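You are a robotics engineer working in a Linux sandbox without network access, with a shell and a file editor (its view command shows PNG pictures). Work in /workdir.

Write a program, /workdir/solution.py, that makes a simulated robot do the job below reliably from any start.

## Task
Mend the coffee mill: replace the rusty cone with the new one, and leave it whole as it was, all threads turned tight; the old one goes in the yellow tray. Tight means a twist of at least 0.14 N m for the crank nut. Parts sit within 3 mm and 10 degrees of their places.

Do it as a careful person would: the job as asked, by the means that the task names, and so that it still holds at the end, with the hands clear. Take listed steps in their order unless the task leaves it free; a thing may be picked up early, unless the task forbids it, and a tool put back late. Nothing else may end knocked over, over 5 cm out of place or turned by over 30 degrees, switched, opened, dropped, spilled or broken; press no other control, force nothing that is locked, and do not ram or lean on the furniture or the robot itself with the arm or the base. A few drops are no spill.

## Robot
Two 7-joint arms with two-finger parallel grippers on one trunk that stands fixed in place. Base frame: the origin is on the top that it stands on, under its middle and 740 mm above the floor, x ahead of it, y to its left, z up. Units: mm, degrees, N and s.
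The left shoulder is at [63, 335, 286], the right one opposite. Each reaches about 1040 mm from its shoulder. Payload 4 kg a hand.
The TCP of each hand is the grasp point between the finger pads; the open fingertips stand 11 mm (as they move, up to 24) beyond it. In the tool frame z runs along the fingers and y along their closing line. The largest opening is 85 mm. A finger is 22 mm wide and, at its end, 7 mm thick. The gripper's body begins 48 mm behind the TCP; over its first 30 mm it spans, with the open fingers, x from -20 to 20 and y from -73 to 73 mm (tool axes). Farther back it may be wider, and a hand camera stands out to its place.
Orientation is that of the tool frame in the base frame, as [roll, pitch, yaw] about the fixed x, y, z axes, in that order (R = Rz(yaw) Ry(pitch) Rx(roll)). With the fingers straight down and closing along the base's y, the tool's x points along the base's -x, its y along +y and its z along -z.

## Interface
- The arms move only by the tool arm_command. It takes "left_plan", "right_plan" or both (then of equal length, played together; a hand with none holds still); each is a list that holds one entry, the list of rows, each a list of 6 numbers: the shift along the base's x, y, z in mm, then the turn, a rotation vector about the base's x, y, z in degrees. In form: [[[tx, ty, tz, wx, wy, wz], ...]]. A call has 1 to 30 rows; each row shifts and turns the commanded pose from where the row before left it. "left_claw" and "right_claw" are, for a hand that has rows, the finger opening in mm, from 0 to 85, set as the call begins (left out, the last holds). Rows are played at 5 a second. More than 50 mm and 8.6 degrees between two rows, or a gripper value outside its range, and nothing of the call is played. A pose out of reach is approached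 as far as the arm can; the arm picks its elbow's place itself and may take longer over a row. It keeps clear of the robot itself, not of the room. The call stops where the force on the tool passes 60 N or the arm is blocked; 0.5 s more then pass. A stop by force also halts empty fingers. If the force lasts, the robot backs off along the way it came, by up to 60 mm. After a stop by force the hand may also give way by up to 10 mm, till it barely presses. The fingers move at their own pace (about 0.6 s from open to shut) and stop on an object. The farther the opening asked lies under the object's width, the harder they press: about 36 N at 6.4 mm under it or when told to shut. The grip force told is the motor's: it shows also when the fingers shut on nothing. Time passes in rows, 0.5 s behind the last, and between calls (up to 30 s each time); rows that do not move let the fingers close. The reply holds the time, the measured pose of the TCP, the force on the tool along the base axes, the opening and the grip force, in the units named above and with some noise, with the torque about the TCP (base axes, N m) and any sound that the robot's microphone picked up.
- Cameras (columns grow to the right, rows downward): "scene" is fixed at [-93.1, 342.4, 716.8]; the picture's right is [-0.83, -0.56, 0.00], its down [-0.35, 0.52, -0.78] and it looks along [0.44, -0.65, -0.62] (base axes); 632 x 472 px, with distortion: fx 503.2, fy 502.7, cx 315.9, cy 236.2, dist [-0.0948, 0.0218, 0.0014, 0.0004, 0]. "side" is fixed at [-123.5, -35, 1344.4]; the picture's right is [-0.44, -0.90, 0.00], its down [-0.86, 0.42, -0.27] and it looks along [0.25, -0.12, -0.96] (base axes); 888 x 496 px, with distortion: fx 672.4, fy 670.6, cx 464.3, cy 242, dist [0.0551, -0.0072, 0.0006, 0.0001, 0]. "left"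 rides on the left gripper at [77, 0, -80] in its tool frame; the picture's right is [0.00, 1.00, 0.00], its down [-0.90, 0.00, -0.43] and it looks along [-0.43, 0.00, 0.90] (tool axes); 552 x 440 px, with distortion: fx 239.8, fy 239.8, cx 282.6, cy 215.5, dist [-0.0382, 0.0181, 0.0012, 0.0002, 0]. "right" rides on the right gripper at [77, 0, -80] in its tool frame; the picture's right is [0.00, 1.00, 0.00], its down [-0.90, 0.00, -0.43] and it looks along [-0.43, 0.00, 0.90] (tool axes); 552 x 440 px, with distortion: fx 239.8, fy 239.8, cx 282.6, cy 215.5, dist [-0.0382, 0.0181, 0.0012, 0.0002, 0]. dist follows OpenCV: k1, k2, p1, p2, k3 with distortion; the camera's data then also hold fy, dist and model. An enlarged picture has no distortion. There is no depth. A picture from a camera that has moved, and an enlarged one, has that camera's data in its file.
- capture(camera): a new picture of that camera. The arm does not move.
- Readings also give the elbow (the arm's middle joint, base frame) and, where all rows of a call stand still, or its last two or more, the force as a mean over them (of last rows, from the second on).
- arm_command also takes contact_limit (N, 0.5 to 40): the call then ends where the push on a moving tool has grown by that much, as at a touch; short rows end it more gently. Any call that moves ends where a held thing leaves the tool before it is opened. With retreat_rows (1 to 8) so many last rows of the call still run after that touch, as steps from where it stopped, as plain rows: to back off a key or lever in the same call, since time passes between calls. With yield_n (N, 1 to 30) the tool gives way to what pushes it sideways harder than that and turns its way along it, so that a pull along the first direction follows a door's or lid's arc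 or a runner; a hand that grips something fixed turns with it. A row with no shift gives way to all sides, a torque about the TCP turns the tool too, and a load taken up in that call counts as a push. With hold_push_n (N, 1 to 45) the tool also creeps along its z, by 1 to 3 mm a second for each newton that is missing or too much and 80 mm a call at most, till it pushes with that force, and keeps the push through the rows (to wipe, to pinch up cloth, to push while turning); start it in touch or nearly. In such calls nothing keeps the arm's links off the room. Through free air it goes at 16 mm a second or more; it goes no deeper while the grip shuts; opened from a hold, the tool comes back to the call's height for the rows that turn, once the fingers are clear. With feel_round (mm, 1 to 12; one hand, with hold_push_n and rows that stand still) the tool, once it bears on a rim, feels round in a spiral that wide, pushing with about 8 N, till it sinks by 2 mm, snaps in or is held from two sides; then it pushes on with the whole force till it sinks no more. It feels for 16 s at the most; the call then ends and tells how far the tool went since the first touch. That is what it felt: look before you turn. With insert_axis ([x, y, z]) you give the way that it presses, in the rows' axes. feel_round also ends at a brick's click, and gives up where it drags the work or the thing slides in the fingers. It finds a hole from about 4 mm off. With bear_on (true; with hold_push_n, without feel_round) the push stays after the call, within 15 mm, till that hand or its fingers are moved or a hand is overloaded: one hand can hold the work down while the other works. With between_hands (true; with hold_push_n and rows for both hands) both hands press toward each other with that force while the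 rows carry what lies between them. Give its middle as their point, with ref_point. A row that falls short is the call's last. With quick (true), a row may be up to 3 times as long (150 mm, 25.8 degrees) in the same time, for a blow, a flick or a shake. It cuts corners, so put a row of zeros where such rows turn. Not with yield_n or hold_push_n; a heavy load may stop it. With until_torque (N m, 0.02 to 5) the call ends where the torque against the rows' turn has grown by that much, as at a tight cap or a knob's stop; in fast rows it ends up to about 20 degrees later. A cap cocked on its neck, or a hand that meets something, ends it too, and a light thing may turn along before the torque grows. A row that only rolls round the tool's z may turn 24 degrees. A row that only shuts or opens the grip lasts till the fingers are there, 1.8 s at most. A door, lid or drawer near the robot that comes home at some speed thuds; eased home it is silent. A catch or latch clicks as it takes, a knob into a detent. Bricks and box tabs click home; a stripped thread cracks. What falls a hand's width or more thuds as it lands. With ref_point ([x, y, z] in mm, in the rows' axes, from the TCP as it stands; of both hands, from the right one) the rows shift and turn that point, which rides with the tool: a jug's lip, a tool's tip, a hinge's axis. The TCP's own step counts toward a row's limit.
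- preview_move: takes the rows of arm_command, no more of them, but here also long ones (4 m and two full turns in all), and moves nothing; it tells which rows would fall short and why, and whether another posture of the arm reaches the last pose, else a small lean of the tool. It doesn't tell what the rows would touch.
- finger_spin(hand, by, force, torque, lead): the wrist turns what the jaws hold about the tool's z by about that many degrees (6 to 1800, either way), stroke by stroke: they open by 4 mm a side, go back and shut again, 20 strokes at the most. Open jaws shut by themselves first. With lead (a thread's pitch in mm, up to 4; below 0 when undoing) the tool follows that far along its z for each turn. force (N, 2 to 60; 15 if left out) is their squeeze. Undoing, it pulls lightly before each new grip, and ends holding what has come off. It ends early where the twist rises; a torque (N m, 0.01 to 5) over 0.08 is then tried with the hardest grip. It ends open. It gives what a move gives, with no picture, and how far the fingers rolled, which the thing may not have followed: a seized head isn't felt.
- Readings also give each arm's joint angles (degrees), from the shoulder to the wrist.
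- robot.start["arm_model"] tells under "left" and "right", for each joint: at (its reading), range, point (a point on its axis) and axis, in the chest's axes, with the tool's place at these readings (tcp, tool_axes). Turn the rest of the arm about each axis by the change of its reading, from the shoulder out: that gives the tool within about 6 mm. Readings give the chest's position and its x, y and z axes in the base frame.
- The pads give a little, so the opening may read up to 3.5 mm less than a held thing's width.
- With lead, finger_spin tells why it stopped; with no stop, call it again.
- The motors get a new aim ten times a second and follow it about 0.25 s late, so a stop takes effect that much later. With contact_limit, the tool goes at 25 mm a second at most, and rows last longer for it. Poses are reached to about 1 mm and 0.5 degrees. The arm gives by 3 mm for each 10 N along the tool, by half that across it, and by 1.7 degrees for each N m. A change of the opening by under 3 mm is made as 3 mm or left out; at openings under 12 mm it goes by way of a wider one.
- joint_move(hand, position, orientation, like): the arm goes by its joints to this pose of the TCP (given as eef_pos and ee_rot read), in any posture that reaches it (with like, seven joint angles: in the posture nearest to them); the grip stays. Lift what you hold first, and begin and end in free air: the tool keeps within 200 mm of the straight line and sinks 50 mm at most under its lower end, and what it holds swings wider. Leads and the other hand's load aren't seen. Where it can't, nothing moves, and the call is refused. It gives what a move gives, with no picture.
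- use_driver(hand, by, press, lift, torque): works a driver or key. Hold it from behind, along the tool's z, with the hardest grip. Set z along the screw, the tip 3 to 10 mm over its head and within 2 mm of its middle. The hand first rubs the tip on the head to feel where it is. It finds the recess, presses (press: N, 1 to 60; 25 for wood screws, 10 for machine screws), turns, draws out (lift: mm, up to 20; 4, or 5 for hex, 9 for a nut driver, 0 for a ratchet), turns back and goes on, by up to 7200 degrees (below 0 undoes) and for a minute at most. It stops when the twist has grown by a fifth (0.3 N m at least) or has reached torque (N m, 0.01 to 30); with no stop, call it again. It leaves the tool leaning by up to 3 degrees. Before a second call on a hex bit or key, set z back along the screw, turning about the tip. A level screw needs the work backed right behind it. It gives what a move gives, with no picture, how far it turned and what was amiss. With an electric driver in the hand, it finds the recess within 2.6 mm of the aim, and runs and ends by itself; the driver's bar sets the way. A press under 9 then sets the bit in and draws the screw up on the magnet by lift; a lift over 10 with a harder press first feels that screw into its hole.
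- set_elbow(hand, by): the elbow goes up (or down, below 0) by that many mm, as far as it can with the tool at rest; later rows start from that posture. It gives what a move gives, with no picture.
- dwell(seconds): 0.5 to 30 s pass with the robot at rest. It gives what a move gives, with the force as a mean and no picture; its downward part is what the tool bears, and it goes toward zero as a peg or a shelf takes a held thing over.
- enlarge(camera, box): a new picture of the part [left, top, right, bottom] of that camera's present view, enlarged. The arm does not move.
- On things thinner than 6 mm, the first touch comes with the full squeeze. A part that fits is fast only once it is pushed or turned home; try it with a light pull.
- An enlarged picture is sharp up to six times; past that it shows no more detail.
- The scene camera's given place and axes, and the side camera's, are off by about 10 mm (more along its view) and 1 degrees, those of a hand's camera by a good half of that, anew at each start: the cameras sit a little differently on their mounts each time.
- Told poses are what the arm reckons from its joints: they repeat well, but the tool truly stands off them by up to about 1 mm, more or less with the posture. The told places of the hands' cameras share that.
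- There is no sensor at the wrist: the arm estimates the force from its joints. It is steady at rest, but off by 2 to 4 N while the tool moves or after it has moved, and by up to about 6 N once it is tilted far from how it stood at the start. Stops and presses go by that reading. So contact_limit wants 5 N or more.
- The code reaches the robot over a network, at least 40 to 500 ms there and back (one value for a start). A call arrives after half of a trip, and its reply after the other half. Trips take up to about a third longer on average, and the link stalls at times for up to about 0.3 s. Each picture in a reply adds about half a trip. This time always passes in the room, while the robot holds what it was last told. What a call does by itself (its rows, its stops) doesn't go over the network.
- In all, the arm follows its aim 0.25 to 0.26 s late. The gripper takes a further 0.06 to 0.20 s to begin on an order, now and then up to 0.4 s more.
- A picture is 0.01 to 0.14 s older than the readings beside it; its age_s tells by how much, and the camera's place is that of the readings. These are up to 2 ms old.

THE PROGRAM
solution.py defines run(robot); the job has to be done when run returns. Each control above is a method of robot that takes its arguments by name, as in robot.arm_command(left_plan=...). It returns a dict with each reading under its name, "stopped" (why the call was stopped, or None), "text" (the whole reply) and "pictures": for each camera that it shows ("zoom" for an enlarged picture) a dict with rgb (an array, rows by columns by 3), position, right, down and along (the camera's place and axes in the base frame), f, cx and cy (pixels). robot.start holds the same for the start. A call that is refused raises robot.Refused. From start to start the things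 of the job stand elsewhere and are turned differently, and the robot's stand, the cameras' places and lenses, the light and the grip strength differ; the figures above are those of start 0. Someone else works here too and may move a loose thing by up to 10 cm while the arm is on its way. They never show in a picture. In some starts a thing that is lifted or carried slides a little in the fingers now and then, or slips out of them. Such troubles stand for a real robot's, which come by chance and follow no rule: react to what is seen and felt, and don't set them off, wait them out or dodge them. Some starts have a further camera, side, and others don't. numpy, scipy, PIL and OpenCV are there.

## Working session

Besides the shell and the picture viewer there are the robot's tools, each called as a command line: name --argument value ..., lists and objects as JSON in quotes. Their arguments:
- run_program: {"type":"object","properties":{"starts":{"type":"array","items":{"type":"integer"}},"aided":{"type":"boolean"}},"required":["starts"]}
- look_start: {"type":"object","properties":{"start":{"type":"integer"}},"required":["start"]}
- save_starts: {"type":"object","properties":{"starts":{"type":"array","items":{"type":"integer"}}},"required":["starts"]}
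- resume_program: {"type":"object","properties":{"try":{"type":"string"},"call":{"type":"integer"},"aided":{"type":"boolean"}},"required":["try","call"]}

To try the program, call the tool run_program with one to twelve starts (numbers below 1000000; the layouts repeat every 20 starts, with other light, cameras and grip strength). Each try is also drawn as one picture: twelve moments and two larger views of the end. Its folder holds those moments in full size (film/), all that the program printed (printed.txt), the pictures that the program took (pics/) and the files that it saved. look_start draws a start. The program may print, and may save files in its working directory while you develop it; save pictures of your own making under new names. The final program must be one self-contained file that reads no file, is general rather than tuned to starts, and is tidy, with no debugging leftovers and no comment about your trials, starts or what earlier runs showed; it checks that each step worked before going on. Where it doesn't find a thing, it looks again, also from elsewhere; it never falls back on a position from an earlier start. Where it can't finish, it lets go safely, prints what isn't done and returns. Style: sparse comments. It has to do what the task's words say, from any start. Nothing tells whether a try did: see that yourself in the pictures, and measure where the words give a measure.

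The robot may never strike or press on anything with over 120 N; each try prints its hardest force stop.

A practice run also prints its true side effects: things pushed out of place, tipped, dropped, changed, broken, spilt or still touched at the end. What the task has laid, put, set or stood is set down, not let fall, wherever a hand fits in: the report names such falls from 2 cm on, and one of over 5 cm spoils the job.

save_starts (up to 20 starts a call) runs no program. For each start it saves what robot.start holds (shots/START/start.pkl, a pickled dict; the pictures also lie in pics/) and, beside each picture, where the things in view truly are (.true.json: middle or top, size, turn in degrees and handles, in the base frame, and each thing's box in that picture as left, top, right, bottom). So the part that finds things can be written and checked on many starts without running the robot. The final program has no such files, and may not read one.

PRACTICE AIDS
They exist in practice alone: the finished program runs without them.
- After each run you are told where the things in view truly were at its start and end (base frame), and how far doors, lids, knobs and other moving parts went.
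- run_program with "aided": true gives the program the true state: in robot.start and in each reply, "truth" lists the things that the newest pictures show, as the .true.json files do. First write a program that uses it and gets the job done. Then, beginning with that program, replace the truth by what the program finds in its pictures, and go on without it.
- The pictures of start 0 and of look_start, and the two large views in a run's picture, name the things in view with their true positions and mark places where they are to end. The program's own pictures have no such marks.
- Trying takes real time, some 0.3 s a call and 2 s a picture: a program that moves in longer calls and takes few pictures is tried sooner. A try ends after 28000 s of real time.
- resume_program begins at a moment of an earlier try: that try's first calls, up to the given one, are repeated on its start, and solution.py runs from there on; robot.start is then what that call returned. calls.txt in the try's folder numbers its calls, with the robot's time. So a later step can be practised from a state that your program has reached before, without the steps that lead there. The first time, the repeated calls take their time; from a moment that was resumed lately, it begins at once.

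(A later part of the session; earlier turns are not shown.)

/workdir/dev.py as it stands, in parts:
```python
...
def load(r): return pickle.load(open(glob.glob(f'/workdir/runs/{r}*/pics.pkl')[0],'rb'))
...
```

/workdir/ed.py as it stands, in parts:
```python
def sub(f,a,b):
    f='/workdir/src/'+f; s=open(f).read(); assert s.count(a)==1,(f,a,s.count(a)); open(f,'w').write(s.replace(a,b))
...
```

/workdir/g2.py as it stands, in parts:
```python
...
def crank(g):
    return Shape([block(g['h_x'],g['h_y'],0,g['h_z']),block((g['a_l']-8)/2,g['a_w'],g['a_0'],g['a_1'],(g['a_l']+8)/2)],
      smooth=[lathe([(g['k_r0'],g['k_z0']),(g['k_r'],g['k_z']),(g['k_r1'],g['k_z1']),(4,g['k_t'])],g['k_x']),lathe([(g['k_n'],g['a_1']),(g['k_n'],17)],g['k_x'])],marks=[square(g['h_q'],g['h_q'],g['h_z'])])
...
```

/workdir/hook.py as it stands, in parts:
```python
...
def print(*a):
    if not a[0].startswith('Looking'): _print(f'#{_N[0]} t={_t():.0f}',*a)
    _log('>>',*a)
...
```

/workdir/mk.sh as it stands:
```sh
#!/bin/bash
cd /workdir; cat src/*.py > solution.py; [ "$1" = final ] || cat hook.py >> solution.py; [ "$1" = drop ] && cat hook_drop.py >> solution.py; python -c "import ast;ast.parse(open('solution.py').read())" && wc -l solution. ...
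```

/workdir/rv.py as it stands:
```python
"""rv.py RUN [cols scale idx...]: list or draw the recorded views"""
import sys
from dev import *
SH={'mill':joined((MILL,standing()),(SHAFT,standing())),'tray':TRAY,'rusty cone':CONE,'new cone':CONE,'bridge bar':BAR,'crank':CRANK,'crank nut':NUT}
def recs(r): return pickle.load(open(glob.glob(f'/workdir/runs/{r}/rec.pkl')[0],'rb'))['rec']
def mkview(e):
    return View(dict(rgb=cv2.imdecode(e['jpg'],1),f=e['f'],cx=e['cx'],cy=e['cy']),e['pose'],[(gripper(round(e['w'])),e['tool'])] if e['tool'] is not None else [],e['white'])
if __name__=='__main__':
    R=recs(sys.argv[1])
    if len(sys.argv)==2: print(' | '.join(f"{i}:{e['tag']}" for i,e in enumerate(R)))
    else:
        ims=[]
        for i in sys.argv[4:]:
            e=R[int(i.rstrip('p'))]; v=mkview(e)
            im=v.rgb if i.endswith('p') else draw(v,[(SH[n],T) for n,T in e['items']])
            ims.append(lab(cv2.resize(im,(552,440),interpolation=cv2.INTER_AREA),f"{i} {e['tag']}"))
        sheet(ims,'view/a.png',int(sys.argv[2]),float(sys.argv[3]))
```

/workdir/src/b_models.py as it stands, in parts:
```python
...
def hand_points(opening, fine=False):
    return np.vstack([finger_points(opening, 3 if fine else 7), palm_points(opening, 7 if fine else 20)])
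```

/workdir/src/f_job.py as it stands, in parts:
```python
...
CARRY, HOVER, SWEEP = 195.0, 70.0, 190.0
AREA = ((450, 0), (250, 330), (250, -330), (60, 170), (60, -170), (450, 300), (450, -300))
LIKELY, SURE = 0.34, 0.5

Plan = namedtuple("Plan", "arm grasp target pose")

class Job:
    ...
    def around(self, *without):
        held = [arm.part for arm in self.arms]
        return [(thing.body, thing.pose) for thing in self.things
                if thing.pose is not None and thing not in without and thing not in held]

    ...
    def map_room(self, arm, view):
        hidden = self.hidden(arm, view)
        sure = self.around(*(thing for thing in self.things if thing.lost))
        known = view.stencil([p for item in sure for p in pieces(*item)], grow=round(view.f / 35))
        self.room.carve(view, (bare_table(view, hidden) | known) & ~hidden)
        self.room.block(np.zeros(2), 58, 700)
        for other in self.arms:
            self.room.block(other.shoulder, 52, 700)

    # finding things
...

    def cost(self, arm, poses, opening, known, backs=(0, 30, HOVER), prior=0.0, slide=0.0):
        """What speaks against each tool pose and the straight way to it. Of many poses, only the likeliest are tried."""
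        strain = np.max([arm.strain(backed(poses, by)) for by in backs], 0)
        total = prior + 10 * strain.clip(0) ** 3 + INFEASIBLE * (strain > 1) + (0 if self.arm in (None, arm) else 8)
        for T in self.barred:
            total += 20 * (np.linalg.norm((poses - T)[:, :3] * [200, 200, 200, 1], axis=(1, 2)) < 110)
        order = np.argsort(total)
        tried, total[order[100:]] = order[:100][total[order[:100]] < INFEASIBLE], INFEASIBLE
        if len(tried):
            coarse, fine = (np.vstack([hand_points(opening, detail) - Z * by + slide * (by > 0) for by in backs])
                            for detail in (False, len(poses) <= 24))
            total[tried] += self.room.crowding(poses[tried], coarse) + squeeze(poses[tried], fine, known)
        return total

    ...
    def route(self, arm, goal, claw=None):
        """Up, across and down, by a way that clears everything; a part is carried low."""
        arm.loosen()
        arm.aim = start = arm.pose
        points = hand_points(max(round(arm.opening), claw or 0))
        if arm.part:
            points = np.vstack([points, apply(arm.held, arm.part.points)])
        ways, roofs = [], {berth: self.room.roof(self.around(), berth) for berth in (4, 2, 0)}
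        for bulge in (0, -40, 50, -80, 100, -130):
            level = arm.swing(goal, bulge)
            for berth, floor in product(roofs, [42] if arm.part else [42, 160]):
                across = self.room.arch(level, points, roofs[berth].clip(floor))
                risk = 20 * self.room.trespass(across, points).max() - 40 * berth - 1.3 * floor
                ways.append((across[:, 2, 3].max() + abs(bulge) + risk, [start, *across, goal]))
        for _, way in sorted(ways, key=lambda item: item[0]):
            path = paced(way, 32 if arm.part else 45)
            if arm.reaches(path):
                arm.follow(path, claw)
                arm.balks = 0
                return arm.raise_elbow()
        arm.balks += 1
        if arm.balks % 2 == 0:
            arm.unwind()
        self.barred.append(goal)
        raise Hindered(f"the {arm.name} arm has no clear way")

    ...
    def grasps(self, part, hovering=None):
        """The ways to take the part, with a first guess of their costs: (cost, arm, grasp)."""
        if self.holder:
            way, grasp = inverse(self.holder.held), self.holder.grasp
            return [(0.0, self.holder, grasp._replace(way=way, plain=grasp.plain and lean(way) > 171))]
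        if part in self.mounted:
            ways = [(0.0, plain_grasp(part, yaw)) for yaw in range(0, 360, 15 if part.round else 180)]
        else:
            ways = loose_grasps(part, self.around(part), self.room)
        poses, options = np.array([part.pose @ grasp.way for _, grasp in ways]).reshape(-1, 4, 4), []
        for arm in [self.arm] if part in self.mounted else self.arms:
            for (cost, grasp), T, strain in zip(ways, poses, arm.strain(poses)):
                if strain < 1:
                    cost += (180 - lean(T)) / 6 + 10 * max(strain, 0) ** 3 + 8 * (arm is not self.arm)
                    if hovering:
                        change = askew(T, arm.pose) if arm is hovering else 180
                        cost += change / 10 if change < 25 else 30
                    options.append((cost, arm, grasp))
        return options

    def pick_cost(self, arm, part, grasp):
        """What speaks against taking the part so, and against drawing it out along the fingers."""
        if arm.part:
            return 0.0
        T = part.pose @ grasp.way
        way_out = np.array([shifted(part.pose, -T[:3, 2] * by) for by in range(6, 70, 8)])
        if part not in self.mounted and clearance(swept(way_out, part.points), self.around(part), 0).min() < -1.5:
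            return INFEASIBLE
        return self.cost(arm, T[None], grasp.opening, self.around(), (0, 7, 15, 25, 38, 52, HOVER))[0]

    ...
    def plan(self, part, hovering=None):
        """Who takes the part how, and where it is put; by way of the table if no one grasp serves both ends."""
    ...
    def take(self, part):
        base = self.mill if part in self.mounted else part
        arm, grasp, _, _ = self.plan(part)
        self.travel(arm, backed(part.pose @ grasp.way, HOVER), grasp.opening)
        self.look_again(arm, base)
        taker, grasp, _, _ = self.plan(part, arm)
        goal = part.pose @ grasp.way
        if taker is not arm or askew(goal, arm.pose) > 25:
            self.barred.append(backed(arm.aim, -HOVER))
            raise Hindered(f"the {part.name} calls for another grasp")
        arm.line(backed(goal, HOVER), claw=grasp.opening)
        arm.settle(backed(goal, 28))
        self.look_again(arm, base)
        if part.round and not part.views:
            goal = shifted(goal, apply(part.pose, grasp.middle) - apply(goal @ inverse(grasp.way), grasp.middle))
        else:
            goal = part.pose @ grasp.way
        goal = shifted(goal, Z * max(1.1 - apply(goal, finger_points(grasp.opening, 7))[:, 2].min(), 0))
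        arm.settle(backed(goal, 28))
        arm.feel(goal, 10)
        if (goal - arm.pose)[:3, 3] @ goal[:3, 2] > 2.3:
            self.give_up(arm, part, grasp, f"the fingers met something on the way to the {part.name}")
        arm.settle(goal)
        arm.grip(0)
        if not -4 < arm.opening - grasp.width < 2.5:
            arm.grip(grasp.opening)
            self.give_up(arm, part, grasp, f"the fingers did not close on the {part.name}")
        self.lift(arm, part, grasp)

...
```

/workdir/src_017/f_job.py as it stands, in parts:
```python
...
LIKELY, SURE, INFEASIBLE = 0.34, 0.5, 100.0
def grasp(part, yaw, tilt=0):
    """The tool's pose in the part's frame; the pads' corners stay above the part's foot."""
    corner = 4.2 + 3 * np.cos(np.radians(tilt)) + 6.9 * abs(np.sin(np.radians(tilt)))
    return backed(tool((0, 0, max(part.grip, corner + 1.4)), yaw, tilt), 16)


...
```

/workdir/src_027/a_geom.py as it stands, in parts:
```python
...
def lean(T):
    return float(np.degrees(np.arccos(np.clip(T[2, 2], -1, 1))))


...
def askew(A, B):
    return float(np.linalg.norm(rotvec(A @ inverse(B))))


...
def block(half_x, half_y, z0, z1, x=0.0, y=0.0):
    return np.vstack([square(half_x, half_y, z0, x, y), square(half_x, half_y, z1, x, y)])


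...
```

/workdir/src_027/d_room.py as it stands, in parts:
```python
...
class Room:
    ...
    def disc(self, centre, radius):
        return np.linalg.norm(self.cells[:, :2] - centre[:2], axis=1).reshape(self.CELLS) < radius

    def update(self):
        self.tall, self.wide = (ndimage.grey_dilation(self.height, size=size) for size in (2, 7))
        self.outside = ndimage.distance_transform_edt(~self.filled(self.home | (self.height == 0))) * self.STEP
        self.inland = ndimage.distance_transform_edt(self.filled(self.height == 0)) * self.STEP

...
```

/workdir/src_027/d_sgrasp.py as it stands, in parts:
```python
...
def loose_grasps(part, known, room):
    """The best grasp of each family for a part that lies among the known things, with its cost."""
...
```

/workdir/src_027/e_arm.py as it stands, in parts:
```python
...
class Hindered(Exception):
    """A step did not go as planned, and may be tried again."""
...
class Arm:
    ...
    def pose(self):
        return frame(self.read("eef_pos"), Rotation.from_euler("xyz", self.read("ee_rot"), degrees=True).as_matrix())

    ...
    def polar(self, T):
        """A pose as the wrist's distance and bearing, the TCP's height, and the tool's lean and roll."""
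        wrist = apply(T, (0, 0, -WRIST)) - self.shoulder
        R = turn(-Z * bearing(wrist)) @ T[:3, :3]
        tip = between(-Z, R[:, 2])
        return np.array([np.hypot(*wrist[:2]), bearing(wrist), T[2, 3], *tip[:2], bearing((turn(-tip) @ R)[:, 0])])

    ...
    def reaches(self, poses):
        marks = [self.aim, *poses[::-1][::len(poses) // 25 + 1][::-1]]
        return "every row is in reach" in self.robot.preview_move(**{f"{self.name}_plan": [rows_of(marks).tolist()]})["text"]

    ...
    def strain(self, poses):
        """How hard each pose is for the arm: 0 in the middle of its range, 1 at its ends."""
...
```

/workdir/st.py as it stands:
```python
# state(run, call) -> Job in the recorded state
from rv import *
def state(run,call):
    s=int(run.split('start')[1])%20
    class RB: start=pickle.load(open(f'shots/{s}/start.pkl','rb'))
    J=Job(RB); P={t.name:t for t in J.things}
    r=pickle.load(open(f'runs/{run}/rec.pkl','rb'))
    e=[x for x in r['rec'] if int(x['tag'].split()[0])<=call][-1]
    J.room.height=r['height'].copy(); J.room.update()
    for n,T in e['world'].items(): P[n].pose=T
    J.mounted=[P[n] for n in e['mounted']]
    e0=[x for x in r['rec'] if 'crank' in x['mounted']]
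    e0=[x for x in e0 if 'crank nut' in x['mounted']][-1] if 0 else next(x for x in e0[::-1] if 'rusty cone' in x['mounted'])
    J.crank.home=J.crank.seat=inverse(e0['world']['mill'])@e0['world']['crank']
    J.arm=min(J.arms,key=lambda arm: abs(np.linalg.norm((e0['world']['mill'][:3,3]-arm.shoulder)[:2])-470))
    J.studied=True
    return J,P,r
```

View /workdir/view/b.png

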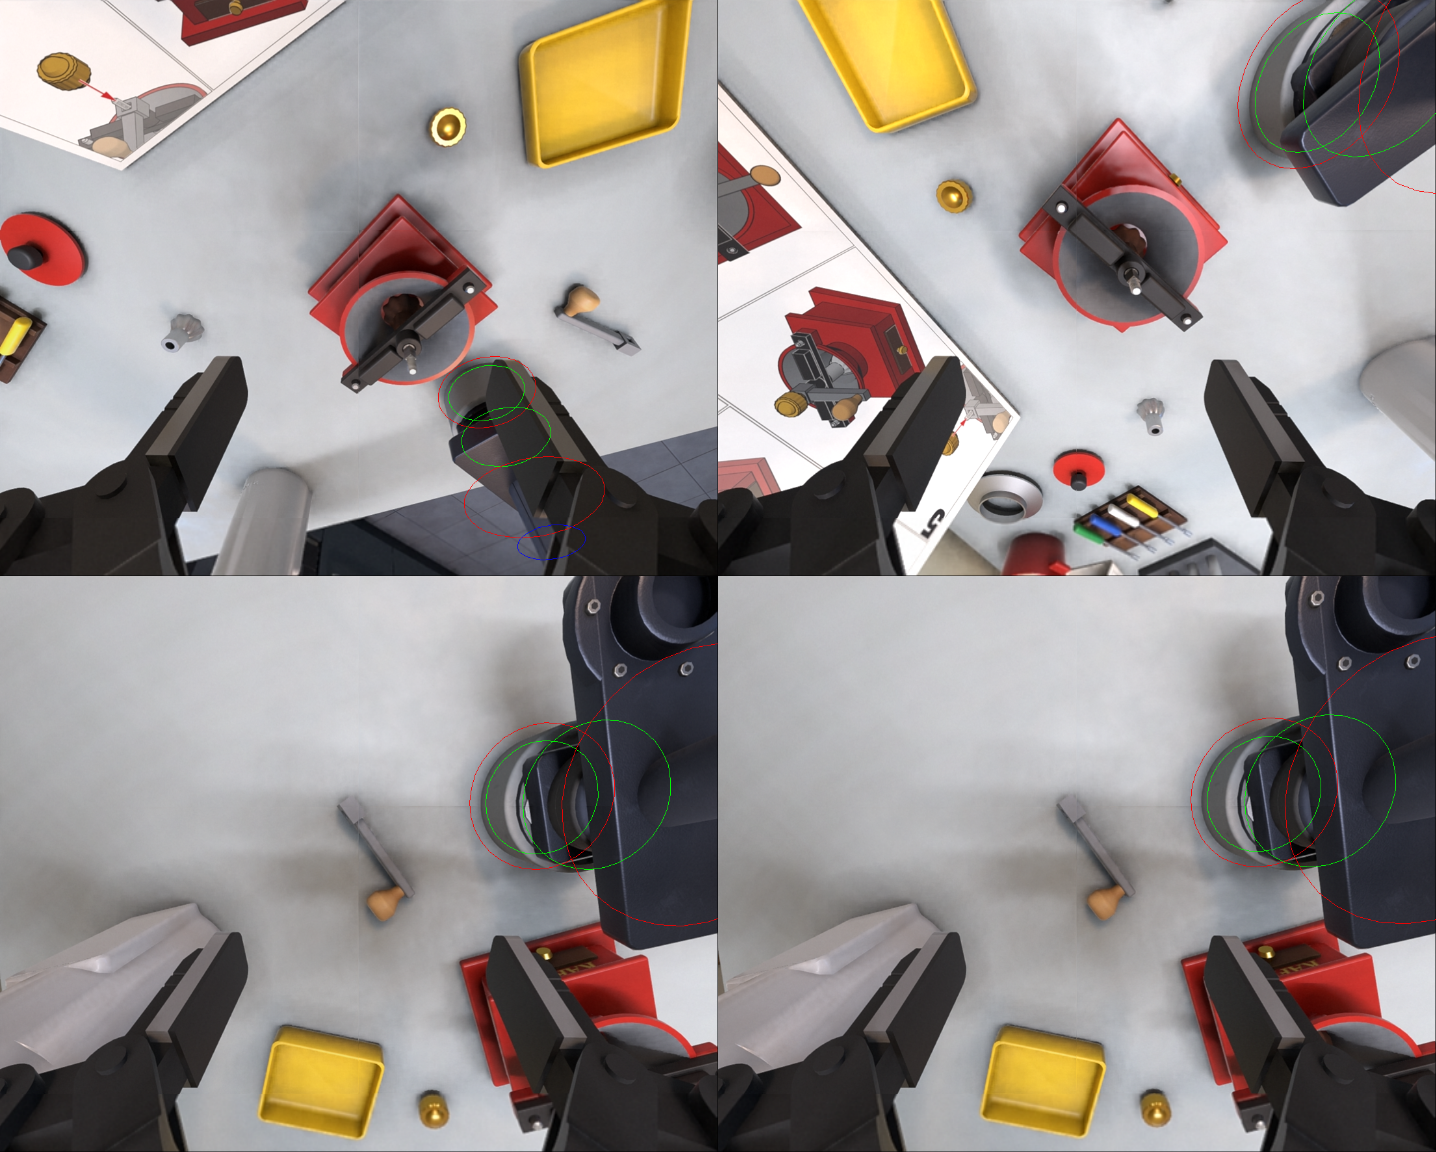

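```bash
cd /workdir; cat > /tmp/t.py <<'EOF'
from st import *
J,P,r=state('028_start85',216)
P['crank'].pose=[x for x in r['rec'] if 'hunt' in x['tag']][-1]['items'][0][1]
J.fallen[J.crank]=np.inf
for c,g in loose_grasps(J.crank,J.around(J.crank),J.room):
    G=J.crank.pose@g.way
    print(g.kind,round(c,1),'tilt',round(180-lean(G)),*[(a.name[0],a.polar(G).round(0).astype(int).tolist(),float(a.strain(G[None]).round(2)[0])) for a in J.arms])
d=pickle.load(open('shots/5/start.pkl','rb'))
print(d['arm_model']['left']['range'],d['arm_model']['right']['range'])
EOF
python /tmp/t.py
```

```text
(2, 120, 0) 5.1 tilt 60 ('l', [670, -122, 23, 38, 46, -34], 2.22) ('r', [368, 165, 23, -32, 50, 38], 2.66)
(2, 120, 1) 5.1 tilt 60 ('l', [670, -122, 23, 38, 46, 146], 2.22) ('r', [368, 165, 23, -32, 50, -142], 2.66)
(2, 130, 0) 5.1 tilt 50 ('l', [641, -121, 25, 34, 37, -36], 2.16) ('r', [343, 162, 25, -29, 41, 42], 2.8)
(2, 130, 1) 5.1 tilt 50 ('l', [641, -121, 25, 34, 37, 144], 2.16) ('r', [343, 162, 25, -29, 41, -138], 2.8)
(2, 140, 0) 5.1 tilt 40 ('l', [607, -118, 27, 29, 28, -39], 2.09) ('r', [315, 156, 27, -25, 31, 46], 2.98)
(2, 140, 1) 5.1 tilt 40 ('l', [607, -118, 27, 29, 28, 141], 2.09) ('r', [315, 156, 27, -25, 31, -134], 2.98)
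(2, 150, 0) 4.3 tilt 30 ('l', [570, -115, 26, 24, 19, -42], 1.98) ('r', [285, 149, 26, -21, 22, 53], 3.19)
(2, 150, 1) 4.3 tilt 30 ('l', [570, -115, 26, 24, 19, 138], 1.98) ('r', [285, 149, 26, -21, 22, -127], 3.19)
(2, 160, 0) 3.8 tilt 20 ('l', [535, -112, 27, 18, 10, -46], 1.86) ('r', [260, 141, 27, -15, 14, 61], 2.89)
(2, 160, 1) 3.8 tilt 20 ('l', [535, -112, 27, 18, 10, 134], 1.86) ('r', [260, 141, 27, -15, 14, -119], 2.89)
(2, 170, 0) 3.8 tilt 11 ('l', [498, -108, 28, 11, 2, -51], 1.7) ('r', [238, 129, 28, -8, 8, 72], 2.47)
(2, 170, 1) 3.8 tilt 11 ('l', [498, -108, 28, 11, 2, 129], 1.7) ('r', [238, 129, 28, -8, 8, -108], 2.47)
(2, 180, 0) 3.0 tilt 5 ('l', [465, -102, 27, 2, -4, -57], 1.5) ('r', [227, 115, 27, 1, 5, 86], 1.98)
(2, 180, 1) 3.0 tilt 5 ('l', [465, -102, 27, 2, -4, 123], 1.5) ('r', [227, 115, 27, 1, 5, -94], 1.98)
(2, 190, 0) 3.8 tilt 11 ('l', [437, -96, 28, -7, -9, -64], 1.28) ('r', [230, 101, 28, 9, 6, 99], 1.47)
(2, 190, 1) 3.8 tilt 11 ('l', [437, -96, 28, -7, -9, 116], 1.28) ('r', [230, 101, 28, 9, 6, -81], 1.47)
(2, 200, 0) 3.8 tilt 21 ('l', [416, -89, 27, -17, -11, -71], 1.03) ('r', [244, 88, 27, 17, 12, 112], 1.35)
(2, 200, 1) 3.8 tilt 21 ('l', [416, -89, 27, -17, -11, 109], 1.03) ('r', [244, 88, 27, 17, 12, -68], 1.11)
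(2, 210, 0) 4.3 tilt 31 ('l', [404, -83, 26, -28, -11, -78], 1.21) ('r', [265, 79, 26, 23, 20, 121], 1.41)
(2, 210, 1) 4.3 tilt 31 ('l', [404, -83, 26, -28, -11, 102], 1.07) ('r', [265, 79, 26, 23, 20, -59], 1.0)
(2, 220, 0) 5.1 tilt 40 ('l', [398, -76, 26, -39, -9, -85], 1.34) ('r', [291, 70, 26, 28, 29, 129], 1.44)
(2, 220, 1) 5.1 tilt 40 ('l', [398, -76, 26, -39, -9, 95], 1.2) ('r', [291, 70, 26, 28, 29, -51], 0.85)
(2, 230, 0) 5.1 tilt 50 ('l', [399, -70, 25, -50, -4, -91], 1.41) ('r', [317, 64, 25, 32, 39, 134], 1.45)
(2, 230, 1) 5.1 tilt 50 ('l', [399, -70, 25, -50, -4, 89], 1.23) ('r', [317, 64, 25, 32, 39, -46], 0.67)
(2, 240, 0) 5.1 tilt 60 ('l', [403, -65, 23, -60, 1, -97], 1.46) ('r', [339, 60, 23, 36, 49, 138], 1.46)
(2, 240, 1) 5.1 tilt 60 ('l', [403, -65, 23, -60, 1, 83], 1.22) ('r', [339, 60, 23, 36, 49, -42], 0.55)
(4, 220, 0) 5.3 tilt 55 ('l', [252, -114, 25, 38, -39, -135], 2.04) ('r', [441, 103, 25, -7, 54, 8], 1.55)
(4, 220, 1) 5.3 tilt 55 ('l', [252, -114, 25, 38, -39, 45], 2.04) ('r', [441, 103, 25, -7, 54, -172], 1.55)
(4, 230, 0) 4.0 tilt 45 ('l', [277, -109, 24, 29, -34, -140], 2.07) ('r', [407, 103, 24, -6, 44, 8], 1.52)
(4, 230, 1) 4.0 tilt 45 ('l', [277, -109, 24, 29, -34, 40], 2.07) ('r', [407, 103, 24, -6, 44, -172], 1.52)
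(4, 240, 0) 4.0 tilt 35 ('l', [312, -104, 25, 20, -29, -145], 2.02) ('r', [364, 102, 25, -5, 34, 9], 1.49)
(4, 240, 1) 4.0 tilt 35 ('l', [312, -104, 25, 20, -29, 35], 2.02) ('r', [364, 102, 25, -5, 34, -171], 1.49)
(4, 250, 0) 4.0 tilt 25 ('l', [354, -99, 27, 12, -21, -150], 1.66) ('r', [316, 100, 27, -4, 24, 11], 1.44)
(4, 250, 1) 4.0 tilt 25 ('l', [354, -99, 27, 12, -21, 30], 1.66) ('r', [316, 100, 27, -4, 24, -169], 1.45)
(4, 260, 0) 4.0 tilt 15 ('l', [401, -95, 28, 6, -13, -154], 1.26) ('r', [263, 98, 28, -3, 14, 13], 1.36)
(4, 260, 1) 4.0 tilt 15 ('l', [401, -95, 28, 6, -13, 26], 1.26) ('r', [263, 98, 28, -3, 14, -167], 1.44)
(4, 270, 0) 4.0 tilt 5 ('l', [452, -92, 28, 2, -4, -157], 1.26) ('r', [209, 95, 28, -1, 5, 16], 1.28)
(4, 270, 1) 4.0 tilt 5 ('l', [452, -92, 28, 2, -4, 23], 1.15) ('r', [209, 95, 28, -1, 5, -164], 1.45)
(4, 280, 0) 4.0 tilt 5 ('l', [504, -90, 28, -2, 5, -159], 1.32) ('r', [156, 89, 28, 2, -5, 22], 2.46)
(4, 280, 1) 4.0 tilt 5 ('l', [504, -90, 28, -2, 5, 21], 1.06) ('r', [156, 89, 28, 2, -5, -158], 2.46)
(4, 290, 0) 4.0 tilt 15 ('l', [557, -88, 28, -5, 14, -161], 1.35) ('r', [106, 77, 28, 9, -13, 34], 2.43)
(4, 290, 1) 4.0 tilt 15 ('l', [557, -88, 28, -5, 14, 19], 0.99) ('r', [106, 77, 28, 9, -13, -146], 2.43)
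(4, 300, 0) 4.0 tilt 25 ('l', [608, -86, 27, -8, 24, -163], 1.36) ('r', [69, 52, 27, 22, -13, 59], 2.26)
(4, 300, 1) 4.0 tilt 25 ('l', [608, -86, 27, -8, 24, 17], 0.93) ('r', [69, 52, 27, 22, -13, -121], 2.26)
(4, 310, 0) 4.0 tilt 35 ('l', [655, -85, 25, -10, 34, -164], 1.37) ('r', [60, 8, 25, 34, 8, 103], 2.17)
(4, 310, 1) 4.0 tilt 35 ('l', [655, -85, 25, -10, 34, 16], 0.88) ('r', [60, 8, 25, 34, 8, -77], 2.17)
(4, 320, 0) 4.0 tilt 45 ('l', [696, -84, 24, -12, 44, -165], 1.36) ('r', [82, -23, 24, 32, 32, 134], 2.13)
(4, 320, 1) 4.0 tilt 45 ('l', [696, -84, 24, -12, 44, 15], 0.93) ('r', [82, -23, 24, 32, 32, -46], 2.13)
(4, 330, 0) 4.8 tilt 55 ('l', [733, -83, 22, -14, 54, -166], 1.58) ('r', [111, -37, 22, 29, 47, 148], 1.92)
(4, 330, 1) 4.8 tilt 55 ('l', [733, -83, 22, -14, 54, 14], 1.58) ('r', [111, -37, 22, 29, 47, -32], 1.92)
[[-175.0, 175.0], [-126.0, 126.0], [-175.0, 175.0], [2.0, 145.0], [-175.0, 175.0], [-117.0, 117.0], [-175.0, 175.0]] [[-175.0, 175.0], [-126.0, 126.0], [-175.0, 175.0], [2.0, 145.0], [-175.0, 175.0], [-117.0, 117.0], [-175.0, 175.0]]
```

```bash
cd /workdir; cat > /tmp/e.py <<'EOF'
from ed import *
sub('f_job.py','''        self.room.block(np.zeros(2), 58, 700)
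        for other in self.arms:
            self.room.block(other.shoulder, 52, 700)
''','''        for centre, radius, height in [(np.zeros(2), 56, 135), (np.zeros(2), 26, 700),
                                       *[(other.shoulder, 52, 700) for other in self.arms]]:
            self.room.block(centre, radius, height)
''')
sub('f_job.py','points = hand_points(max(round(arm.opening), claw or 0))','points = hand_points(claw or round(arm.opening))')
sub('f_job.py','''        self.barred.append(goal)
        raise Hindered(f"the {arm.name} arm has no clear way")''','''        self.barred += [goal] * arm.balks
        raise Hindered(f"the {arm.name} arm has no clear way")''')
sub('f_job.py','prior=0.0, slide=0.0):','prior=0.0, slide=0.0, most=1.0):')
sub('f_job.py','''        total = prior + 10 * strain.clip(0) ** 3 + INFEASIBLE * (strain > 1) + (0 if self.arm in (None, arm) else 8)
''','''        total = prior + 10 * strain.clip(0) ** 3 + 30 * (strain > 1) + INFEASIBLE * (strain > most)
        total += 8 * (self.arm not in (None, arm))
''')
sub('f_job.py','                if strain < 1:\n','                if strain < STRETCH:\n')
sub('f_job.py','(0, 7, 15, 25, 38, 52, HOVER))[0]','(0, 7, 15, 25, 38, 52, HOVER), most=STRETCH)[0]')
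sub('f_job.py','LIKELY, SURE = 0.34, 0.5\n','LIKELY, SURE = 0.34, 0.5\nSTRETCH = 1.12  # the most strain with which a part is reached for\n')
sub('f_job.py','if taker is not arm or askew(goal, arm.pose) > 25:','if taker is not arm or askew(goal, arm.pose) > 25 or not arm.reaches([goal]):')
EOF
python /tmp/e.py; ./mk.sh drop; cat > /tmp/t.py <<'EOF'
from st import *
J,P,r=state('028_start85',216)
J.room.height[J.room.disc(np.zeros(2),58)&~J.room.disc(np.zeros(2),26)]=140; J.room.update()
P['crank'].pose=[x for x in r['rec'] if 'hunt' in x['tag']][-1]['items'][0][1]
J.fallen[J.crank]=np.inf
opts=[]
for c,a,g in J.grasps(J.crank):
    opts.append((c+J.pick_cost(a,J.crank,g),c,a,g))
for t,c,a,g in sorted(opts,key=lambda o:o[0])[:14]:
    G=J.crank.pose@g.way; print(round(t),round(c),a.name,g.kind,a.polar(G).round(0),a.strain(G[None]).round(2))
p=J.plan(J.crank); print(p.arm.name,p.grasp.kind)
EOF
python /tmp/t.py; grep -h "slipped\|shifted\|was not where" runs/02[47]_start*/printed.txt | sed 's/.*Trouble//' | sort | uniq -c
```

```text
2148 solution.py
65 17 left (4, 280, 1) [504. -90.  28.  -2.   5.  21.] [1.06]
106 18 left (2, 200, 1) [416. -89.  27. -17. -11. 109.] [1.03]
115 18 left (2, 200, 0) [416. -89.  27. -17. -11. -71.] [1.03]
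127 29 right (2, 200, 1) [244.  88.  27.  17.  12. -68.] [1.11]
155 22 left (2, 210, 1) [404. -83.  26. -28. -11. 102.] [1.07]
167 27 right (2, 210, 1) [265.  79.  26.  23.  20. -59.] [1.]
182 26 right (2, 220, 1) [291.  70.  26.  28.  29. -51.] [0.85]
381 16 left (4, 290, 1) [557. -88.  28.  -5.  14.  19.] [0.99]
1085 20 left (4, 320, 1) [696. -84.  24. -12.  44.  15.] [0.93]
1187 24 right (2, 230, 1) [317.  64.  25.  32.  39. -46.] [0.67]
1508 25 right (2, 240, 1) [339.  60.  23.  36.  49. -42.] [0.55]
1653 16 left (4, 300, 1) [608. -86.  27.  -8.  24.  17.] [0.93]
2437 17 left (4, 310, 1) [655. -85.  25. -10.  34.  16.] [0.88]
left (4, 280, 1)
      2 : the bridge bar slipped out of the fingers.
      2 : the bridge bar was not where it had been.
      2 : the crank has shifted in the fingers.
      2 : the crank was not where it had been.
      2 : the new cone slipped out of the fingers.
      1 : the new cone was not where it had been.
```

run_program --starts '[85,81,97,57,25,38]' --aided true

```text
start 85: the program ran to its end; ended at 703 s after 619 calls; force stops 0; side effects: none; picture: runs/029_start85/film.png
truly, at the start (base frame, mm): coffee mill middle [181.0, -24.0, 63.0], turned -87.0 degrees; new cone middle [304.0, 174.0, 17.0], turned 15.0 degrees; bridge bar middle [181.0, -24.0, 93.0], turned -87.0 degrees; mill crank middle [141.0, -26.0, 121.0], turned -177.0 degrees; crank nut middle [181.0, -24.0, 125.0], turned -87.0 degrees; rusty cone middle [181.0, -24.0, 67.0], turned -87.0 degrees; scrap top [203.0, -238.0, 4.0], turned -117.0 degrees; leaflet middle [465.0, -158.0, 133.0], turned -105.0 degrees; fondue lid middle [447.0, 192.0, 15.0], turned -90.0 degrees; splash guard middle [572.0, 162.0, 12.0], turned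 -90.0 degrees; white fondue fork middle [462.0, 349.0, 15.0], turned 0.0 degrees; yellow fondue fork middle [426.0, 349.0, 15.0], turned 0.0 degrees; blue fondue fork middle [498.0, 349.0, 15.0], turned 0.0 degrees; green fondue fork middle [534.0, 349.0, 15.0], turned 0.0 degrees; fork rest middle [482.0, 342.0, 6.0], turned -90.0 degrees; fondue pot middle [652.0, 297.0, 28.0], turned -90.0 degrees
truly, at the end (base frame, mm): coffee mill middle [181.0, -24.0, 63.0], turned -87.0 degrees; new cone middle [304.0, 174.0, 17.0], turned 15.0 degrees; bridge bar middle [322.0, 15.0, 9.0], turned -100.0 degrees; mill crank middle [-20.0, -134.0, 12.0], turned 1.0 degrees; crank nut middle [261.0, -145.0, 10.0], turned -41.0 degrees; rusty cone middle [203.0, -238.0, 21.0], turned -125.0 degrees; scrap top [203.0, -238.0, 4.0], turned -117.0 degrees; yellow tray middle [203.0, -238.0, 11.0], turned -117.0 degrees
#184 t=268 Trouble: the crank slipped out of the fingers.
#262 t=372 Trouble: the right arm has no clear way.
#302 t=391 Trouble: the right arm has no clear way.
#338 t=391 Trouble: the right arm has no clear way.
#378 t=406 Trouble: the right arm has no clear way.
#378 t=406 Trouble: no hand can get at the crank.
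#464 t=502 Trouble: the right arm has no clear way.
#504 t=520 Trouble: the right arm has no clear way.
#517 t=537 Trouble: the fingers met something on the way to the crank.
#522 t=541 Trouble: the crank calls for another grasp.
#526 t=545 Trouble: the crank calls for another grasp.
#530 t=550 Trouble: the crank calls for another grasp.
#533 t=554 Trouble: no hand can get at the crank.
#590 t=667 Trouble: the crank calls for another grasp.
#594 t=672 Trouble: the crank calls for another grasp.
#598 t=676 Trouble: the crank calls for another grasp.
#602 t=680 Trouble: the crank calls for another grasp.
#613 t=695 Trouble: the fingers met something on the way to the crank.
#617 t=700 Stopping, as no hand can get at the crank. Not done: fit the new cone, fit the bridge bar, fit the crank, fit the crank nut, tighten the nut.
real 905 MB 609 cpu 165

start 81: the program ran to its end; ended at 1002 s after 528 calls; force stops 0; side effects: none; picture: runs/029_start81/film.png
truly, at the start (base frame, mm): coffee mill middle [187.0, 28.0, 63.0], turned -80.0 degrees; new cone middle [265.0, 142.0, 17.0], turned -106.0 degrees; bridge bar middle [187.0, 28.0, 93.0], turned -80.0 degrees; mill crank middle [147.0, 21.0, 121.0], turned -170.0 degrees; crank nut middle [187.0, 28.0, 125.0], turned -80.0 degrees; rusty cone middle [187.0, 28.0, 67.0], turned -80.0 degrees; scrap top [264.0, -216.0, 4.0], turned -125.0 degrees; leaflet middle [494.0, -172.0, 133.0], turned -99.0 degrees; yellow tray middle [264.0, -216.0, 11.0], turned -125.0 degrees; fondue lid middle [497.0, 242.0, 15.0], turned -90.0 degrees; yellow fondue fork middle [476.0, 399.0, 15.0], turned 0.0 degrees; white fondue fork middle [512.0, 399.0, 15.0], turned 0.0 degrees
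truly, at the end (base frame, mm): coffee mill middle [187.0, 28.0, 63.0], turned -80.0 degrees; new cone middle [186.0, 28.0, 67.0], turned -159.0 degrees; bridge bar middle [187.0, 27.0, 93.0], turned -80.0 degrees; mill crank middle [147.0, 23.0, 121.0], turned -173.0 degrees; crank nut middle [187.0, 28.0, 125.0], turned -157.0 degrees; rusty cone middle [265.0, -215.0, 21.0], turned -109.0 degrees; scrap top [264.0, -216.0, 4.0], turned -125.0 degrees; yellow tray middle [264.0, -216.0, 11.0], turned -125.0 degrees; leaflet middle [494.0, -172.0, 133.0], turned -99.0 degrees
#190 t=288 Trouble: the crank slipped out of the fingers.
#369 t=580 Trouble: the bridge bar slipped out of the fingers.
#517 t=976 The nut stands at 114.8 mm and has borne 0.35 N m.
#526 t=999 The mill is mended.
real 1048 MB 475 cpu 129

start 97: the program ran to its end; ended at 751 s after 460 calls; force stops 0; side effects: none; picture: runs/029_start97/film.png
truly, at the start (base frame, mm): coffee mill middle [260.0, 17.0, 63.0], turned 22.0 degrees; new cone middle [209.0, 183.0, 17.0], turned 51.0 degrees; bridge bar middle [260.0, 17.0, 93.0], turned 22.0 degrees; mill crank middle [275.0, -20.0, 121.0], turned -67.0 degrees; crank nut middle [260.0, 17.0, 125.0], turned 22.0 degrees; rusty cone middle [260.0, 17.0, 67.0], turned 22.0 degrees; scrap top [406.0, -62.0, 4.0], turned -45.0 degrees; leaflet middle [556.0, 121.0, 133.0], turned -63.0 degrees; yellow tray middle [406.0, -62.0, 11.0], turned -45.0 degrees; fondue lid middle [251.0, 381.0, 15.0], turned -45.0 degrees; splash guard middle [360.0, 448.0, 12.0], turned -45.0 degrees
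truly, at the end (base frame, mm): coffee mill middle [260.0, 17.0, 63.0], turned 22.0 degrees; new cone middle [260.0, 17.0, 67.0], turned 36.0 degrees; bridge bar middle [260.0, 17.0, 93.0], turned 22.0 degrees; mill crank middle [274.0, -20.0, 121.0], turned -69.0 degrees; crank nut middle [260.0, 17.0, 125.0], turned -19.0 degrees; rusty cone middle [405.0, -62.0, 21.0], turned -53.0 degrees; scrap top [406.0, -62.0, 4.0], turned -45.0 degrees; yellow tray middle [406.0, -62.0, 11.0], turned -45.0 degrees; leaflet middle [556.0, 121.0, 133.0], turned -63.0 degrees
#175 t=228 Trouble: the crank slipped out of the fingers.
#282 t=367 Trouble: the new cone slipped out of the fingers.
#454 t=745 The nut stands at 114.9 mm and has borne 0.35 N m.
#458 t=748 The mill is mended.
real 896 MB 380 cpu 101

start 57: the program ran to its end; ended at 1100 s after 582 calls; force stops 0; side effects: none; picture: runs/029_start57/film.png
truly, at the start (base frame, mm): coffee mill middle [260.0, 17.0, 63.0], turned 22.0 degrees; new cone middle [209.0, 183.0, 17.0], turned 51.0 degrees; bridge bar middle [260.0, 17.0, 93.0], turned 22.0 degrees; mill crank middle [275.0, -20.0, 121.0], turned -67.0 degrees; crank nut middle [260.0, 17.0, 125.0], turned 22.0 degrees; rusty cone middle [260.0, 17.0, 67.0], turned 22.0 degrees; scrap top [406.0, -62.0, 4.0], turned -45.0 degrees; leaflet middle [556.0, 121.0, 133.0], turned -63.0 degrees; yellow tray middle [406.0, -62.0, 11.0], turned -45.0 degrees; fondue lid middle [251.0, 381.0, 15.0], turned -45.0 degrees; splash guard middle [360.0, 448.0, 12.0], turned -45.0 degrees
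truly, at the end (base frame, mm): coffee mill middle [260.0, 17.0, 63.0], turned 22.0 degrees; new cone middle [260.0, 16.0, 67.0], turned 29.0 degrees; bridge bar middle [259.0, 17.0, 93.0], turned 22.0 degrees; mill crank middle [274.0, -21.0, 121.0], turned -70.0 degrees; crank nut middle [260.0, 17.0, 125.0], turned -19.0 degrees; rusty cone middle [405.0, -62.0, 21.0], turned -52.0 degrees; scrap top [406.0, -62.0, 4.0], turned -45.0 degrees; yellow tray middle [406.0, -62.0, 11.0], turned -45.0 degrees; leaflet middle [556.0, 121.0, 133.0], turned -63.0 degrees
#188 t=273 Trouble: the crank slipped out of the fingers.
#338 t=525 Trouble: the bridge bar slipped out of the fingers.
#390 t=611 Trouble: the crank was not where it had been.
#576 t=1094 The nut stands at 114.6 mm and has borne 0.35 N m.
#580 t=1096 The mill is mended.
real 1220 MB 529 cpu 182

start 25: the program ran to its end; ended at 1129 s after 606 calls; force stops 0; side effects: none; picture: runs/029_start25/film.png
truly, at the start (base frame, mm): coffee mill middle [181.0, -24.0, 63.0], turned -87.0 degrees; new cone middle [304.0, 174.0, 17.0], turned 15.0 degrees; bridge bar middle [181.0, -24.0, 93.0], turned -87.0 degrees; mill crank middle [141.0, -26.0, 121.0], turned -177.0 degrees; crank nut middle [181.0, -24.0, 125.0], turned -87.0 degrees; rusty cone middle [181.0, -24.0, 67.0], turned -87.0 degrees; scrap top [203.0, -238.0, 4.0], turned -117.0 degrees; leaflet middle [465.0, -158.0, 133.0], turned -105.0 degrees; fondue lid middle [447.0, 192.0, 15.0], turned -90.0 degrees; yellow tray middle [203.0, -238.0, 11.0], turned -117.0 degrees; yellow fondue fork middle [426.0, 349.0, 15.0], turned 0.0 degrees
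truly, at the end (base frame, mm): coffee mill middle [181.0, -23.0, 63.0], turned -87.0 degrees; new cone middle [182.0, -24.0, 67.0], turned -56.0 degrees; bridge bar middle [181.0, -23.0, 93.0], turned -87.0 degrees; mill crank middle [142.0, -26.0, 121.0], turned -178.0 degrees; crank nut middle [181.0, -23.0, 125.0], turned 39.0 degrees; rusty cone middle [203.0, -238.0, 21.0], turned -108.0 degrees; scrap top [203.0, -238.0, 4.0], turned -117.0 degrees; yellow tray middle [203.0, -238.0, 11.0], turned -117.0 degrees; leaflet middle [465.0, -158.0, 133.0], turned -105.0 degrees
#176 t=254 Trouble: the crank slipped out of the fingers.
#313 t=479 Trouble: the new cone slipped out of the fingers.
#600 t=1122 The nut stands at 114.9 mm and has borne 0.35 N m.
#604 t=1126 The mill is mended.
real 1267 MB 504 cpu 213

start 38: the program ran to its end; ended at 3521 s after 1997 calls; force stops 0; side effects: none; picture: runs/029_start38/film.png
truly, at the start (base frame, mm): coffee mill middle [217.0, 109.0, 63.0], turned -34.0 degrees; new cone middle [322.0, 11.0, 17.0], turned 99.0 degrees; bridge bar middle [217.0, 109.0, 93.0], turned -34.0 degrees; mill crank middle [195.0, 75.0, 121.0], turned -124.0 degrees; crank nut middle [217.0, 109.0, 125.0], turned -34.0 degrees; rusty cone middle [217.0, 109.0, 67.0], turned -34.0 degrees; scrap top [371.0, -118.0, 4.0], turned -47.0 degrees; leaflet middle [523.0, 175.0, 133.0], turned -64.0 degrees; fondue lid middle [251.0, 381.0, 15.0], turned -45.0 degrees; splash guard middle [360.0, 448.0, 12.0], turned -45.0 degrees; yellow tray middle [371.0, -118.0, 11.0], turned -47.0 degrees; white fondue fork middle [151.0, 503.0, 15.0], turned 45.0 degrees; yellow fondue fork middle [126.0, 478.0, 15.0],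 turned 45.0 degrees; blue fondue fork middle [177.0, 528.0, 15.0], turned 45.0 degrees; green fondue fork middle [202.0, 554.0, 15.0], turned 45.0 degrees
truly, at the end (base frame, mm): coffee mill middle [217.0, 109.0, 63.0], turned -34.0 degrees; new cone middle [217.0, 108.0, 67.0], turned -156.0 degrees; bridge bar middle [337.0, 29.0, 9.0], turned -140.0 degrees; mill crank middle [211.0, -96.0, 12.0], turned 23.0 degrees; crank nut middle [237.0, 248.0, 10.0], turned -98.0 degrees; rusty cone middle [396.0, -170.0, 21.0], turned -132.0 degrees; scrap top [395.0, -170.0, 4.0], turned -58.0 degrees; leaflet middle [523.0, 175.0, 133.0], turned -64.0 degrees; yellow tray middle [395.0, -170.0, 11.0], turned -58.0 degrees; fondue lid middle [251.0, 381.0, 15.0], turned -45.0 degrees
#182 t=245 Trouble: the crank slipped out of the fingers.
#288 t=470 Trouble: the bridge bar slipped out of the fingers.
#798 t=1389 Trouble: the bridge bar slipped out of the fingers.
#1399 t=2600 Trouble: the bridge bar slipped out of the fingers.
#1985 t=3503 Stopping, as too much went wrong. Not done: fit the bridge bar, fit the crank, fit the crank nut, tighten the nut.
real 3510 MB 713 cpu 951
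```

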